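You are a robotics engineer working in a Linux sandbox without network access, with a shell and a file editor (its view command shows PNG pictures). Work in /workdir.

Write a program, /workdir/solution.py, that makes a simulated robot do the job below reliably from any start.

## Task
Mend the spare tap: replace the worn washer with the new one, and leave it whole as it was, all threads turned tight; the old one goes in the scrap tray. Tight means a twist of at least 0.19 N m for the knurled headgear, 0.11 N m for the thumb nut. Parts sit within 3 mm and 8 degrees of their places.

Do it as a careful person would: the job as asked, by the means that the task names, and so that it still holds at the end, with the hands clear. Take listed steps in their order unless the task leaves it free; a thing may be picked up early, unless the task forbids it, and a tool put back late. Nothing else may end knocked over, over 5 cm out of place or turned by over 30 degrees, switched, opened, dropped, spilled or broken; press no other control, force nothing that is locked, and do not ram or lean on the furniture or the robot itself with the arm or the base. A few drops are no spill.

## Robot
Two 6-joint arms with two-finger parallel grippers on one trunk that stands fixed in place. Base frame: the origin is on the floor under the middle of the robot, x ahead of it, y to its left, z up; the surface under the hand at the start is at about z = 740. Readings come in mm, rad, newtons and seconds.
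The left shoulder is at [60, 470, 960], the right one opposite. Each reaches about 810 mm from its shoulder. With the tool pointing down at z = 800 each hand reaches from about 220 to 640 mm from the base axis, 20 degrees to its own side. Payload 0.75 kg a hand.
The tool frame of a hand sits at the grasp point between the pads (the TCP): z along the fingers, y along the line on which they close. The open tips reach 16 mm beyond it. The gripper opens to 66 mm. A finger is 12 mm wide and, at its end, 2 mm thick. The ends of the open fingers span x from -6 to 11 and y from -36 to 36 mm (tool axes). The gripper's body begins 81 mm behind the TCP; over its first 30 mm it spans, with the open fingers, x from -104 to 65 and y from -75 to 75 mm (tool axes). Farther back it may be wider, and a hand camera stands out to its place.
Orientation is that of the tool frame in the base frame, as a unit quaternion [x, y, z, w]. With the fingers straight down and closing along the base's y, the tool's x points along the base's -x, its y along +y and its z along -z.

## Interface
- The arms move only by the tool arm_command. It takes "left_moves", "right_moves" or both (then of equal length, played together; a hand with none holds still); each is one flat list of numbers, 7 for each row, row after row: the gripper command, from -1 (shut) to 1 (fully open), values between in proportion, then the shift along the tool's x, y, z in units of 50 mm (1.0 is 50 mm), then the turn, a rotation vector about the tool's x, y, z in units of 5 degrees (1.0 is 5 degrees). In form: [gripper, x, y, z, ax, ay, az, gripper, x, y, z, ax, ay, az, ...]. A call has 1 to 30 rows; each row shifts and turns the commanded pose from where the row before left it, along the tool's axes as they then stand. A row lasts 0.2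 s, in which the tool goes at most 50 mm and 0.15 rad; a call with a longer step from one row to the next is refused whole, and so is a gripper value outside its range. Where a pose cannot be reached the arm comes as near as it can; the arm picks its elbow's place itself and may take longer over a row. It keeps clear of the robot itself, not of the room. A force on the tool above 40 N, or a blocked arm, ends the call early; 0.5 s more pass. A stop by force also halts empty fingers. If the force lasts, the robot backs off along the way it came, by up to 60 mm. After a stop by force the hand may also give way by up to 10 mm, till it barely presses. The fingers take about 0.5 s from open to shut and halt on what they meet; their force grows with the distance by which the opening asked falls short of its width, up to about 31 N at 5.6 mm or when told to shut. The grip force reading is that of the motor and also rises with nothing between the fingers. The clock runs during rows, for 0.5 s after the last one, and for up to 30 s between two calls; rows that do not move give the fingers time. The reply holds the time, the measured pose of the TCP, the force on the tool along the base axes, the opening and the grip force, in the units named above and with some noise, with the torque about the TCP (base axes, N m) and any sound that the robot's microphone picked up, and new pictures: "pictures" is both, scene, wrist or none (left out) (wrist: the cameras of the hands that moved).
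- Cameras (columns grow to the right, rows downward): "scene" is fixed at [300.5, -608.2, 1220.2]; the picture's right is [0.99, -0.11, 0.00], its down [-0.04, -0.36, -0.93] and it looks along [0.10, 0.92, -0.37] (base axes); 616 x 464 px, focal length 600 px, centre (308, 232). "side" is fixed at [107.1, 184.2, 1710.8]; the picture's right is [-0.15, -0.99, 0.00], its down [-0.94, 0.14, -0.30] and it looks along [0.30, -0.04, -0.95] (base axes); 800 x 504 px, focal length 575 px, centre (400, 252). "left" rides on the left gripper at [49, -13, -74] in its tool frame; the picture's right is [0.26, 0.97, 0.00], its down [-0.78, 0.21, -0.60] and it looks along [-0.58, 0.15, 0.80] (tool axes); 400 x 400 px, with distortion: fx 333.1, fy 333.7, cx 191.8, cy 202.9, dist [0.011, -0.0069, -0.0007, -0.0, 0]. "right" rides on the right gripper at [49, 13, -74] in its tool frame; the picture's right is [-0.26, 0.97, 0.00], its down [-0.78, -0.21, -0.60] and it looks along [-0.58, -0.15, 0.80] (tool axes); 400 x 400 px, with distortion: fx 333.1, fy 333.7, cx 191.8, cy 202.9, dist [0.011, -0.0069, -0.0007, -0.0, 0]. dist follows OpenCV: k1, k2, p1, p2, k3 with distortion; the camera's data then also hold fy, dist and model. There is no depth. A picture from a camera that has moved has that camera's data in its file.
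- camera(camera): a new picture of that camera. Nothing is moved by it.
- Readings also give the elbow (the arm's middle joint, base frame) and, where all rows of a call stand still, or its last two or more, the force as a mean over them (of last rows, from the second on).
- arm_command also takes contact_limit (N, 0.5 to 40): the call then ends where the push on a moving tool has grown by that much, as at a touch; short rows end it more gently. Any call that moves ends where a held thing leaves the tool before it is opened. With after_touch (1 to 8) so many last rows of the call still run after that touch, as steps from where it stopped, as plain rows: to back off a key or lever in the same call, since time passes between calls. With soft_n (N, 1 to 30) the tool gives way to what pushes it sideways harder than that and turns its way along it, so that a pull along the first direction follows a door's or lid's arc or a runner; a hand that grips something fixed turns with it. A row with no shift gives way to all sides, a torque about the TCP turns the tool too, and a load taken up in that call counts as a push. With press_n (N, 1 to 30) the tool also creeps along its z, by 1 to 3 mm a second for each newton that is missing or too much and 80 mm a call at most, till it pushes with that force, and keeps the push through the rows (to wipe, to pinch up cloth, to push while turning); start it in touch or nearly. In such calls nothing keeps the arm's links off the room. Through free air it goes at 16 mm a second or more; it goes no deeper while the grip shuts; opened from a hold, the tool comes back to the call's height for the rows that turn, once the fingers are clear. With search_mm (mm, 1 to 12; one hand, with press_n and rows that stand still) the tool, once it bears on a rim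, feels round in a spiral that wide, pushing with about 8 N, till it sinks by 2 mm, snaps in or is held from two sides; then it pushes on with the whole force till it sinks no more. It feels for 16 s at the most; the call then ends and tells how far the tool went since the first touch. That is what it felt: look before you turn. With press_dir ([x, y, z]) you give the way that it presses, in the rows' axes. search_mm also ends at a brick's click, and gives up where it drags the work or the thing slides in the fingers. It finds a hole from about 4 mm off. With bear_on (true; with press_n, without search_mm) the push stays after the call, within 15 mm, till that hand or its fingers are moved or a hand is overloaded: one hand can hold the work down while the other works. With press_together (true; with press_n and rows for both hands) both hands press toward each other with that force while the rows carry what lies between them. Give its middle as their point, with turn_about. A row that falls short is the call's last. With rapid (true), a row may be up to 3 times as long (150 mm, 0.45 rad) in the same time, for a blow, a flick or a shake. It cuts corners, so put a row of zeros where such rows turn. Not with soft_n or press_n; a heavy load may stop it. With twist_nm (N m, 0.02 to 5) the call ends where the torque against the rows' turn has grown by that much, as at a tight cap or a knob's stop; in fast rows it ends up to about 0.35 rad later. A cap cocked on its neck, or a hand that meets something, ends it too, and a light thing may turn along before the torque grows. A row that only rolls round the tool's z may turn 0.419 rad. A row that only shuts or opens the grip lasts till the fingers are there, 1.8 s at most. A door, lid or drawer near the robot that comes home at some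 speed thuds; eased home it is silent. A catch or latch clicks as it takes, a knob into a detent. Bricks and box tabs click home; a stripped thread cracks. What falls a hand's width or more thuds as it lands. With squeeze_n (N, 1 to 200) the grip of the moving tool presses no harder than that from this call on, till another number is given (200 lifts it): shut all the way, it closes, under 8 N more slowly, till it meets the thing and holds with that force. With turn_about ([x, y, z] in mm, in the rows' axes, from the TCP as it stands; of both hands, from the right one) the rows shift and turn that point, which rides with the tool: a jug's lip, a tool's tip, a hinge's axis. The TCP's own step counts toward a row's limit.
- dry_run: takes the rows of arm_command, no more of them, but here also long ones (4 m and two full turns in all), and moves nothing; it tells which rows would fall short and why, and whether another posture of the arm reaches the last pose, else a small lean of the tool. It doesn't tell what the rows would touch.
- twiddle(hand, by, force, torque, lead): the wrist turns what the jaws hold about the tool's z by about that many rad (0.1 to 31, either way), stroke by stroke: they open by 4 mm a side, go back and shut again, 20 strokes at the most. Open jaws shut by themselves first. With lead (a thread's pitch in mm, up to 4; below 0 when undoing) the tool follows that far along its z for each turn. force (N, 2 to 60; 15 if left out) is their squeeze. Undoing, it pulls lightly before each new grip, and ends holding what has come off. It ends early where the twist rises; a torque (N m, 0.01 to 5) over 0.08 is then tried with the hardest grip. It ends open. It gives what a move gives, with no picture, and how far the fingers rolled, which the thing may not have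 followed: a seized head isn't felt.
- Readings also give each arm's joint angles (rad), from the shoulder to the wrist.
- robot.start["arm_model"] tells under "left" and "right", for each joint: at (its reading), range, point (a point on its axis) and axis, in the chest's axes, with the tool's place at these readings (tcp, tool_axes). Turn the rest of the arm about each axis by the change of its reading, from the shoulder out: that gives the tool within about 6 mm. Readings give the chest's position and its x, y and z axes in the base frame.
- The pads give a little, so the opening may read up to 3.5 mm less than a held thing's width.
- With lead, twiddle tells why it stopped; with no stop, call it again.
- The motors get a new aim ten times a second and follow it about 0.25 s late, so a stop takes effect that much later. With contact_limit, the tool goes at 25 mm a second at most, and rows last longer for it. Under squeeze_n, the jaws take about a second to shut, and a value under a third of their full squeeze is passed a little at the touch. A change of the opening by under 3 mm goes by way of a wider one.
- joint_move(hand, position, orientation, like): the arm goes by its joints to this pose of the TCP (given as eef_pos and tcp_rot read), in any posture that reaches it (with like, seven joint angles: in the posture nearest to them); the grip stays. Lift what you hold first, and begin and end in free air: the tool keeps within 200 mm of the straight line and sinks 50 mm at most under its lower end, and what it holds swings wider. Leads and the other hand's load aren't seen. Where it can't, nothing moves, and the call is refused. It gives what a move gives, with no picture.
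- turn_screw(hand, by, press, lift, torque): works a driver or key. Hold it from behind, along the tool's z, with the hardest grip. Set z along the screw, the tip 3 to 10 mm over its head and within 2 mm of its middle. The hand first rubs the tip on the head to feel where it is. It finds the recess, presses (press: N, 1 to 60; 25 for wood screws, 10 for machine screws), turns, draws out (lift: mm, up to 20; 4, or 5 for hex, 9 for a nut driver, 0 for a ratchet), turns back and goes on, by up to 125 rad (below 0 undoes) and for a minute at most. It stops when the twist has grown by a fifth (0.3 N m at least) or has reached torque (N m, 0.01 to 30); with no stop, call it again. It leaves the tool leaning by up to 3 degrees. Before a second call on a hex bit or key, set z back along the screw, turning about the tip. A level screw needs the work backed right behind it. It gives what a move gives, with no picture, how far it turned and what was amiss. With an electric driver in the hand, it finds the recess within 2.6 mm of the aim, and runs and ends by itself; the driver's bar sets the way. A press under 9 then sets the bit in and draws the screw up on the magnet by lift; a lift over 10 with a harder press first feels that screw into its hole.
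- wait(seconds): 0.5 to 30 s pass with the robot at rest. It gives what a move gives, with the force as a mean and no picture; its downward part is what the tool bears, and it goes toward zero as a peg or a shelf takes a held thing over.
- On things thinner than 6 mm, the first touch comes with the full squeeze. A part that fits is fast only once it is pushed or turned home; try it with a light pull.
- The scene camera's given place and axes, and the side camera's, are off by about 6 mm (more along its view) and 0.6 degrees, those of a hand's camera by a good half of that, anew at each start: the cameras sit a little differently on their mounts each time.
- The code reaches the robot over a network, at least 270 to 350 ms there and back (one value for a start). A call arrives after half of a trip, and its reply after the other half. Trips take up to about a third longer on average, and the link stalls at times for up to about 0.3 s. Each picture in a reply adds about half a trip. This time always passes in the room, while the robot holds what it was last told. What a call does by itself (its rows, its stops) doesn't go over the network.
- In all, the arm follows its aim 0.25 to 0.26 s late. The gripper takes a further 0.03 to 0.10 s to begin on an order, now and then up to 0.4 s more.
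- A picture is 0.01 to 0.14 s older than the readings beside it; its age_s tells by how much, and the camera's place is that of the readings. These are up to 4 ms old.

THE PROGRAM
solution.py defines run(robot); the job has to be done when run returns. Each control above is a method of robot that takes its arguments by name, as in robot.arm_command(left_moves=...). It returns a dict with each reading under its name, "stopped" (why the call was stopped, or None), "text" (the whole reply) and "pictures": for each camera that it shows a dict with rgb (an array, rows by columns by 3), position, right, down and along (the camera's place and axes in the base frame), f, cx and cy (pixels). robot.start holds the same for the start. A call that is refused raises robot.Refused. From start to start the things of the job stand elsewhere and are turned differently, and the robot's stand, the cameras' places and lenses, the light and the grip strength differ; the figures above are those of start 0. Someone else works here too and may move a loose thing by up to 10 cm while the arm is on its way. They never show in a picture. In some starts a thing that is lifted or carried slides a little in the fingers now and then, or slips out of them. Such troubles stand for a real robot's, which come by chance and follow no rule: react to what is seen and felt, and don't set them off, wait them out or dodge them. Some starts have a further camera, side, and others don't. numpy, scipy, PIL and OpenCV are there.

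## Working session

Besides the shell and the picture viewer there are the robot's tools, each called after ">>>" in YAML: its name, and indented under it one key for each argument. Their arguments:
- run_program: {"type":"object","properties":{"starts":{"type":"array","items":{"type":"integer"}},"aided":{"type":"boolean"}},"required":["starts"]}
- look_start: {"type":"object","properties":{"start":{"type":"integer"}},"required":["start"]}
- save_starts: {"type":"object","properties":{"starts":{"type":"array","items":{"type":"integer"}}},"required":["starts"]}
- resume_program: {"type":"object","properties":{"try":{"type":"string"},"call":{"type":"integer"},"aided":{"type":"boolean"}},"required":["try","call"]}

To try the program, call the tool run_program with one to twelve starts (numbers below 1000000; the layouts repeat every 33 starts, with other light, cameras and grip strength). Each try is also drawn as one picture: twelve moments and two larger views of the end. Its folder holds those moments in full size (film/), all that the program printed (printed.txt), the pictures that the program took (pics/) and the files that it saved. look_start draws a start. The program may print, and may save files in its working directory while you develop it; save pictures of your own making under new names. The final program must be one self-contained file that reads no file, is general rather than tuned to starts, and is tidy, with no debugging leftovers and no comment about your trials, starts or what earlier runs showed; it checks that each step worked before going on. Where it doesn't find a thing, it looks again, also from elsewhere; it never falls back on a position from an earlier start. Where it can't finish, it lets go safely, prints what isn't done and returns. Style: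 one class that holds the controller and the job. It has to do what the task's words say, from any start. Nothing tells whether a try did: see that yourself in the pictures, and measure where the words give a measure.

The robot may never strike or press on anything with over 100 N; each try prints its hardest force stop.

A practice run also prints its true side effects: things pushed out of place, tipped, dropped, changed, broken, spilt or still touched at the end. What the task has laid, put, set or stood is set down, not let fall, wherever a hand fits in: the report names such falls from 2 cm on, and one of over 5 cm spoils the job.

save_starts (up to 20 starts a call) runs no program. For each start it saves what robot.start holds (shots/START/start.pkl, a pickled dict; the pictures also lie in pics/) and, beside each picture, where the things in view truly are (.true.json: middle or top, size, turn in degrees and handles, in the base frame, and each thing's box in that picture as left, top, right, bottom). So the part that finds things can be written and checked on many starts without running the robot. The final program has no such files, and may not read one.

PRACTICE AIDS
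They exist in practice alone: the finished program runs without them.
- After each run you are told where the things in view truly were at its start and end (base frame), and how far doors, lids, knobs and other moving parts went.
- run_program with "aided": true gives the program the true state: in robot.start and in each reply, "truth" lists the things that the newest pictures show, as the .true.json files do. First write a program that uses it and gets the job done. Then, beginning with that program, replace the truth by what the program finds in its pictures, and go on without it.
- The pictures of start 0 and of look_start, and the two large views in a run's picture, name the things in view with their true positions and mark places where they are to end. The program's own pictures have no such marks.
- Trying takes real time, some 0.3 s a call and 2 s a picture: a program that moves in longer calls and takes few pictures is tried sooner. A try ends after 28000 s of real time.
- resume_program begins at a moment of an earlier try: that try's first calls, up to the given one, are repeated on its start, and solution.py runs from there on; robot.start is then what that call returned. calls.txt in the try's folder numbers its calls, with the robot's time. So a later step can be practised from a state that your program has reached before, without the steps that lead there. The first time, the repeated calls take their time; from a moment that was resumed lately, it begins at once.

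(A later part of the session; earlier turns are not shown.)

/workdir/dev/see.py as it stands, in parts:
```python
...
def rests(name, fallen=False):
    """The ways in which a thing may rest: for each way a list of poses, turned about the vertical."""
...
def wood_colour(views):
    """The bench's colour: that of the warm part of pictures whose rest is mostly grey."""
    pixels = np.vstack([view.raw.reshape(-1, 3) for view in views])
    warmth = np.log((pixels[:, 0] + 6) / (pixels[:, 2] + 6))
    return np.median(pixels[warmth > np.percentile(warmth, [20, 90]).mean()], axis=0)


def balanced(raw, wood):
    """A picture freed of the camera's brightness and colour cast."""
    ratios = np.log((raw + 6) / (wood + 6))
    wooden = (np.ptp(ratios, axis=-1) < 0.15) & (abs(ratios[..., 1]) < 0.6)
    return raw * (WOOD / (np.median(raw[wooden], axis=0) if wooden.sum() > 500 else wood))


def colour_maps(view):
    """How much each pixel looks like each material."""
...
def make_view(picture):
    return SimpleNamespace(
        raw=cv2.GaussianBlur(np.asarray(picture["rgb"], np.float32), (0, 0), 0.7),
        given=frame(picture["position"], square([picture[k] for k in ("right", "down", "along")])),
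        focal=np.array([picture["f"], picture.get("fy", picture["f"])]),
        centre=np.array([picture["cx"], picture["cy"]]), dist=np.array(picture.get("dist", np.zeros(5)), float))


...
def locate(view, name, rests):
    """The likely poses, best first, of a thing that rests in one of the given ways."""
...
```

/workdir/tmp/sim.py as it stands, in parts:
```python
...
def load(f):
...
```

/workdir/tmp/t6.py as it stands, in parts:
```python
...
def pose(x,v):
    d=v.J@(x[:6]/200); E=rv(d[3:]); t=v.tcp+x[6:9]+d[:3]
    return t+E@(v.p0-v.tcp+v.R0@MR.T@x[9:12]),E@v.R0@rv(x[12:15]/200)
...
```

View /workdir/tmp/b.png

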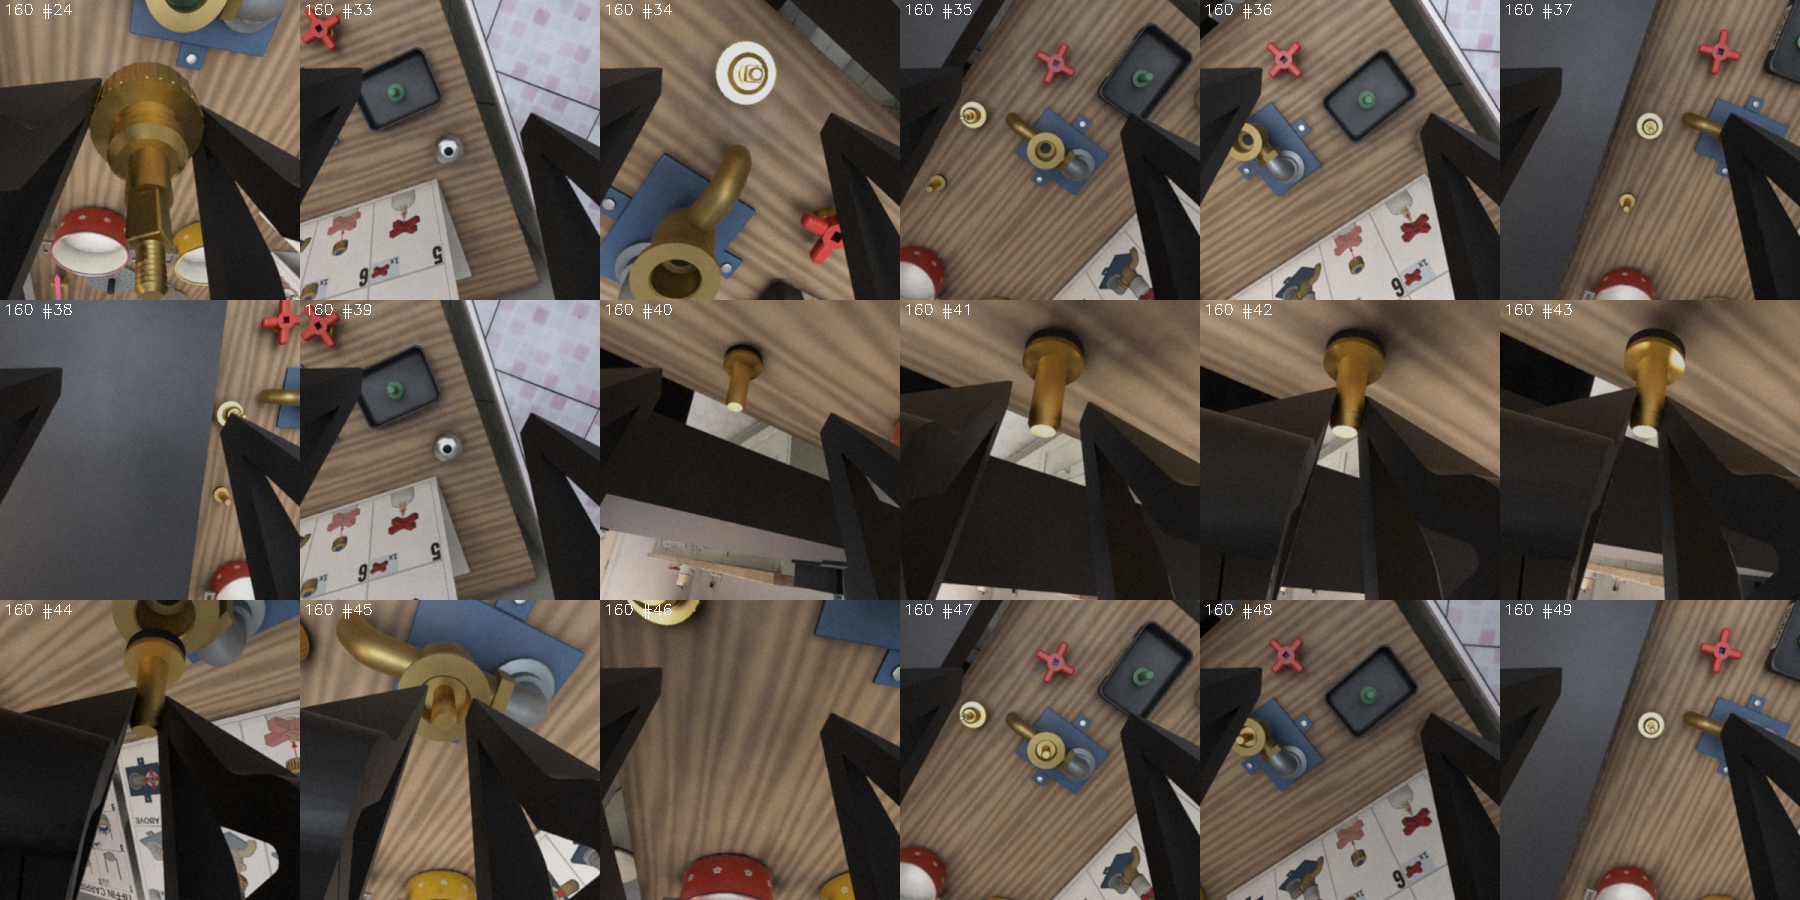

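View /workdir/runs/078_start155/film.png

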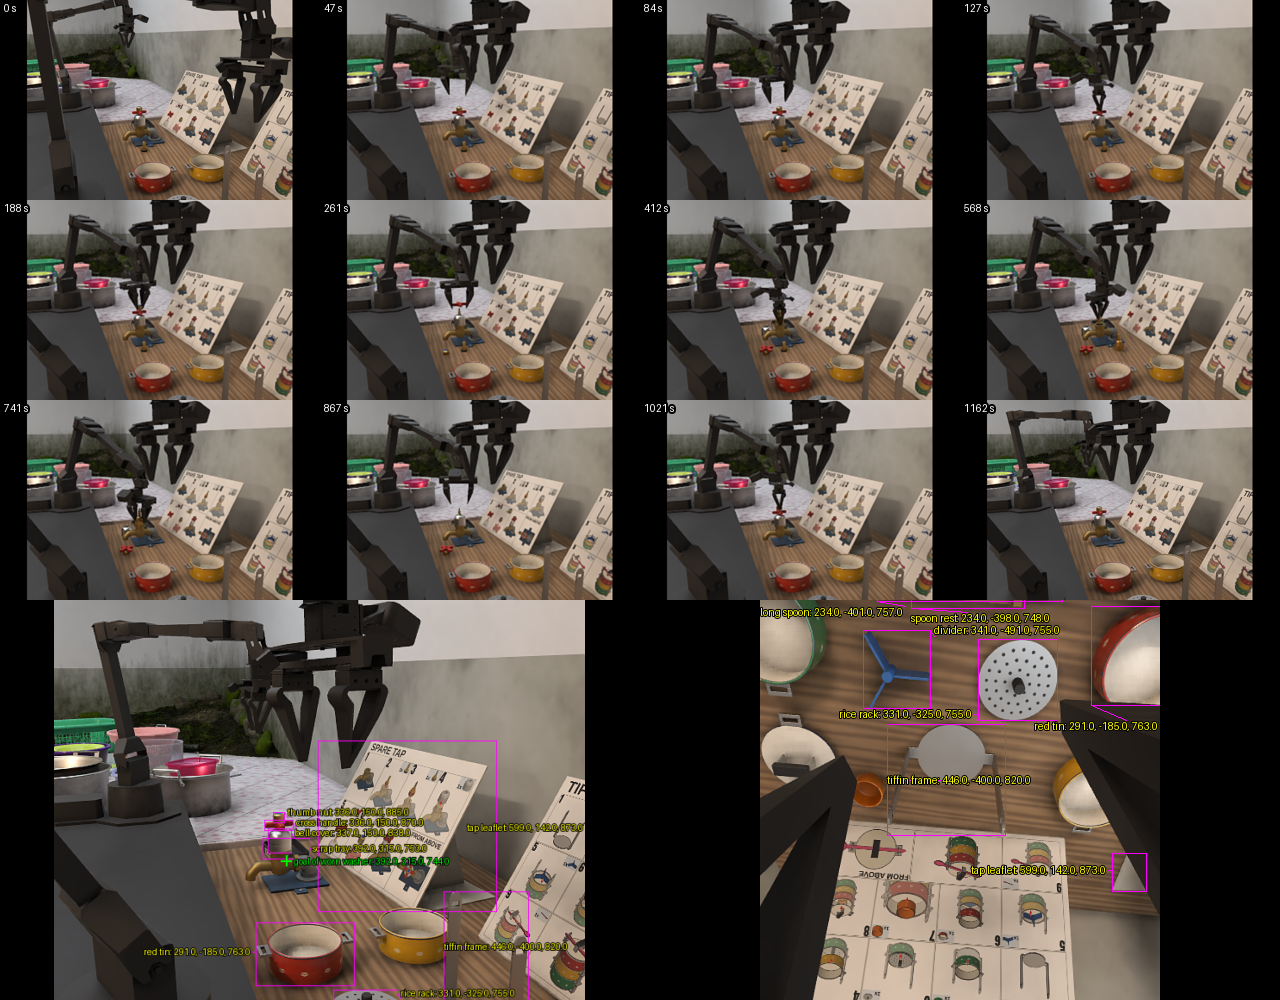

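```bash
cd /workdir/tmp; cat > t3.py <<'EOF'
import sys,glob,json
sys.path.insert(0,'/workdir/dev')
from job import *
fs=sorted(glob.glob('/workdir/runs/078_start160/pics/*_left.json'),key=lambda f:int(f.split('/')[-1].split('_')[0]))
def view(i):
    j=json.load(open(fs[i])); j['rgb']=cv2.imread(fs[i][:-4]+'png')[...,::-1]; return make_view(j)
wood=wood_colour([view(i) for i in range(1,6)]); print(wood); ims=[]
for i in (34,47,49,50,52,53,54,55,56,57,58,59):
    v=view(i); v.smooth=balanced(v.raw,wood); v.maps=colour_maps(v); v.pose=v.given; v.blocked=np.full((400,400),np.inf)
    S=locate(v,'headgear',rests('headgear')[0]); print(i,[(s.pose[:2,3].round().tolist(),round(s.score,2)) for s in S[:3]], v.raw.max((0,1)).round())
    ims.append(np.vstack([v.raw,np.dstack([v.maps['brass'],v.maps['wood']*.5,v.maps['pale']])*255])[::2,::2] if 0 else cv2.resize(np.vstack([v.raw,np.dstack([v.maps['brass'],v.maps['wood']*.5,v.maps['pale']])*255]),(300,600)))
cv2.imwrite('c.png',np.vstack([np.hstack(ims[:6]),np.hstack(ims[6:])])[...,::-1])
EOF
timeout 40 python t3.py
```

```text
[118.29926   99.00701   80.944016]
34 [([286.0, 93.0], 0.52)] [227. 228. 231.]
47 [([214.0, 76.0], 0.65), ([278.0, 104.0], 0.49), ([360.0, 89.0], 0.46)] [215. 215. 217.]
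49 [([284.0, 100.0], 0.48), ([220.0, 71.0], 0.46), ([433.0, -200.0], 0.0)] [221. 220. 217.]
50 [([290.0, 91.0], 0.0), ([294.0, 92.0], 0.0), ([220.0, 64.0], 0.0)] [221. 222. 223.]
52 [([232.0, 88.0], 0.85), ([307.0, 123.0], 0.44), ([362.0, 105.0], 0.42)] [212. 211. 212.]
53 [([286.0, 93.0], 0.52), ([227.0, 75.0], 0.37), ([361.0, 92.0], 0.31)] [208. 209. 210.]
54 [([214.0, 76.0], 0.63), ([279.0, 102.0], 0.5), ([360.0, 89.0], 0.47)] [219. 218. 221.]
55 [([324.0, 77.0], 0.47), ([458.0, -206.0], 0.0)] [203. 204. 207.]
56 [([283.0, 102.0], 0.47), ([220.0, 71.0], 0.44)] [225. 225. 221.]
57 [([290.0, 92.0], 0.46), ([290.0, 98.0], 0.35), ([221.0, 64.0], 0.0)] [239. 240. 242.]
58 [([625.0, -48.0], 0.0)] [213. 213. 215.]
59 [([232.0, 88.0], 0.85), ([306.0, 124.0], 0.45), ([354.0, 103.0], 0.44)] [206. 204. 206.]
[ WARN:0@3.159] global loadsave.cpp:1063 imwrite_ Unsupported depth image for selected encoder is fallbacked to CV_8U.
```

View /workdir/tmp/c.png

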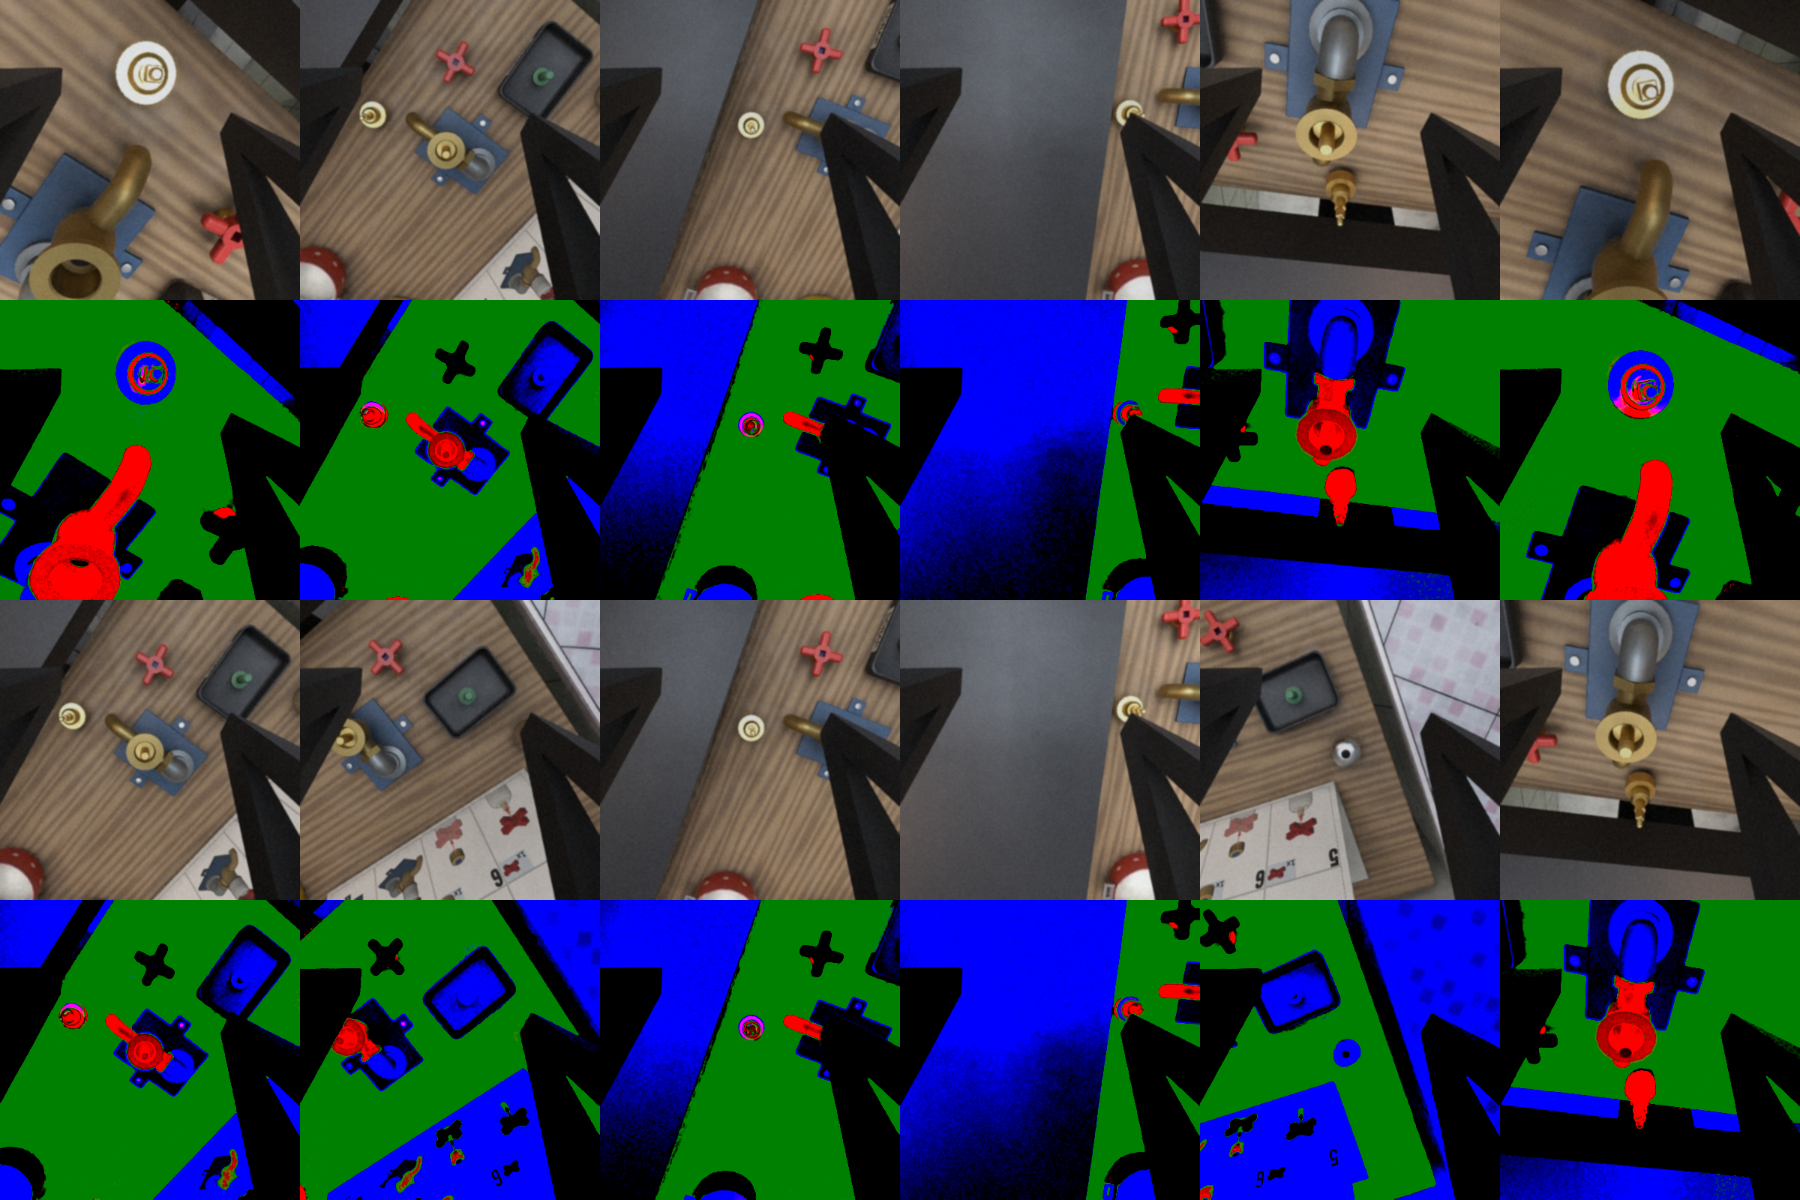

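View /workdir/tmp/a.png

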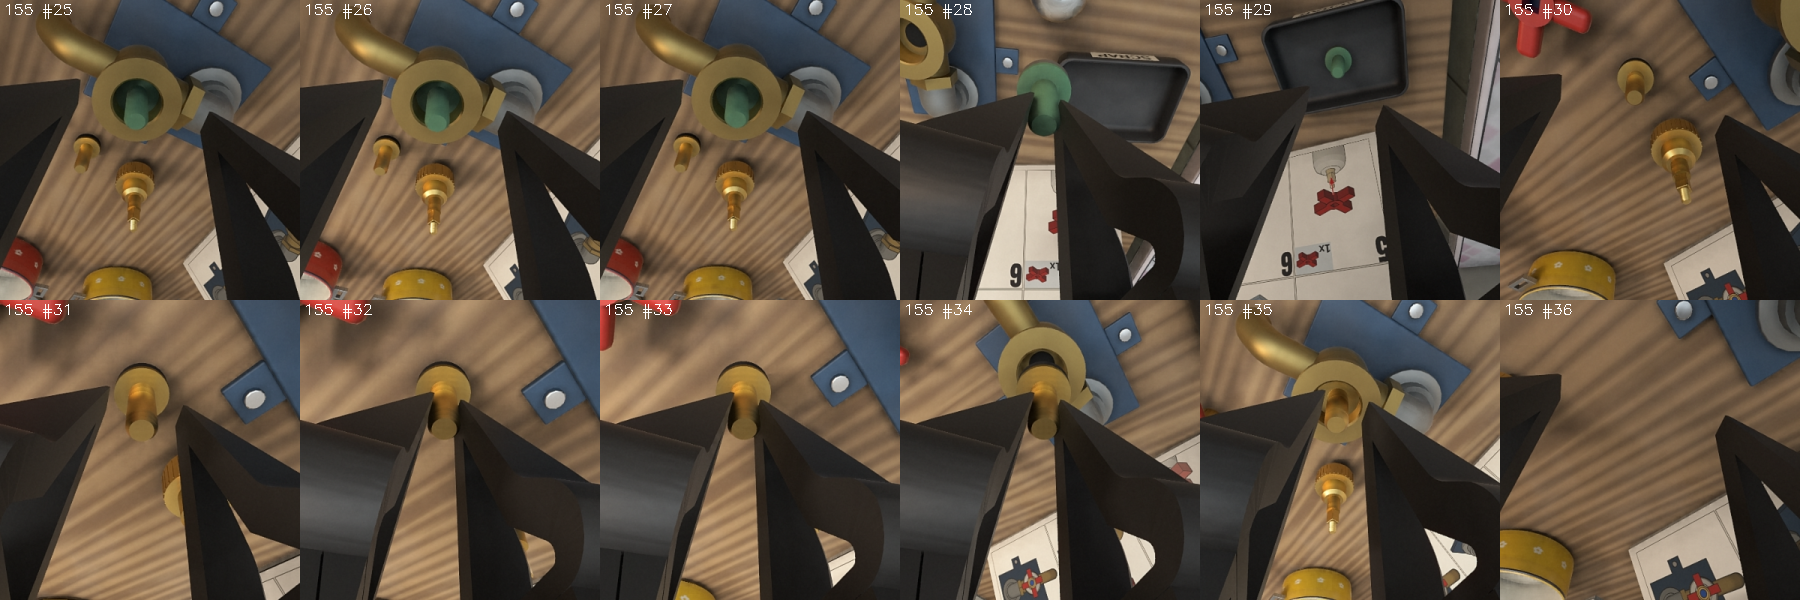

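```bash
cd /workdir; cmp solution.py tmp/solution_078.py && echo same; python -m py_compile solution.py && echo compiles; wc -l solution.py; grep -nE "open\(|pickle|truth|np\.load|imread|imwrite|\.save\(" solution.py | head
```

```text
same
compiles
1662 solution.py
```

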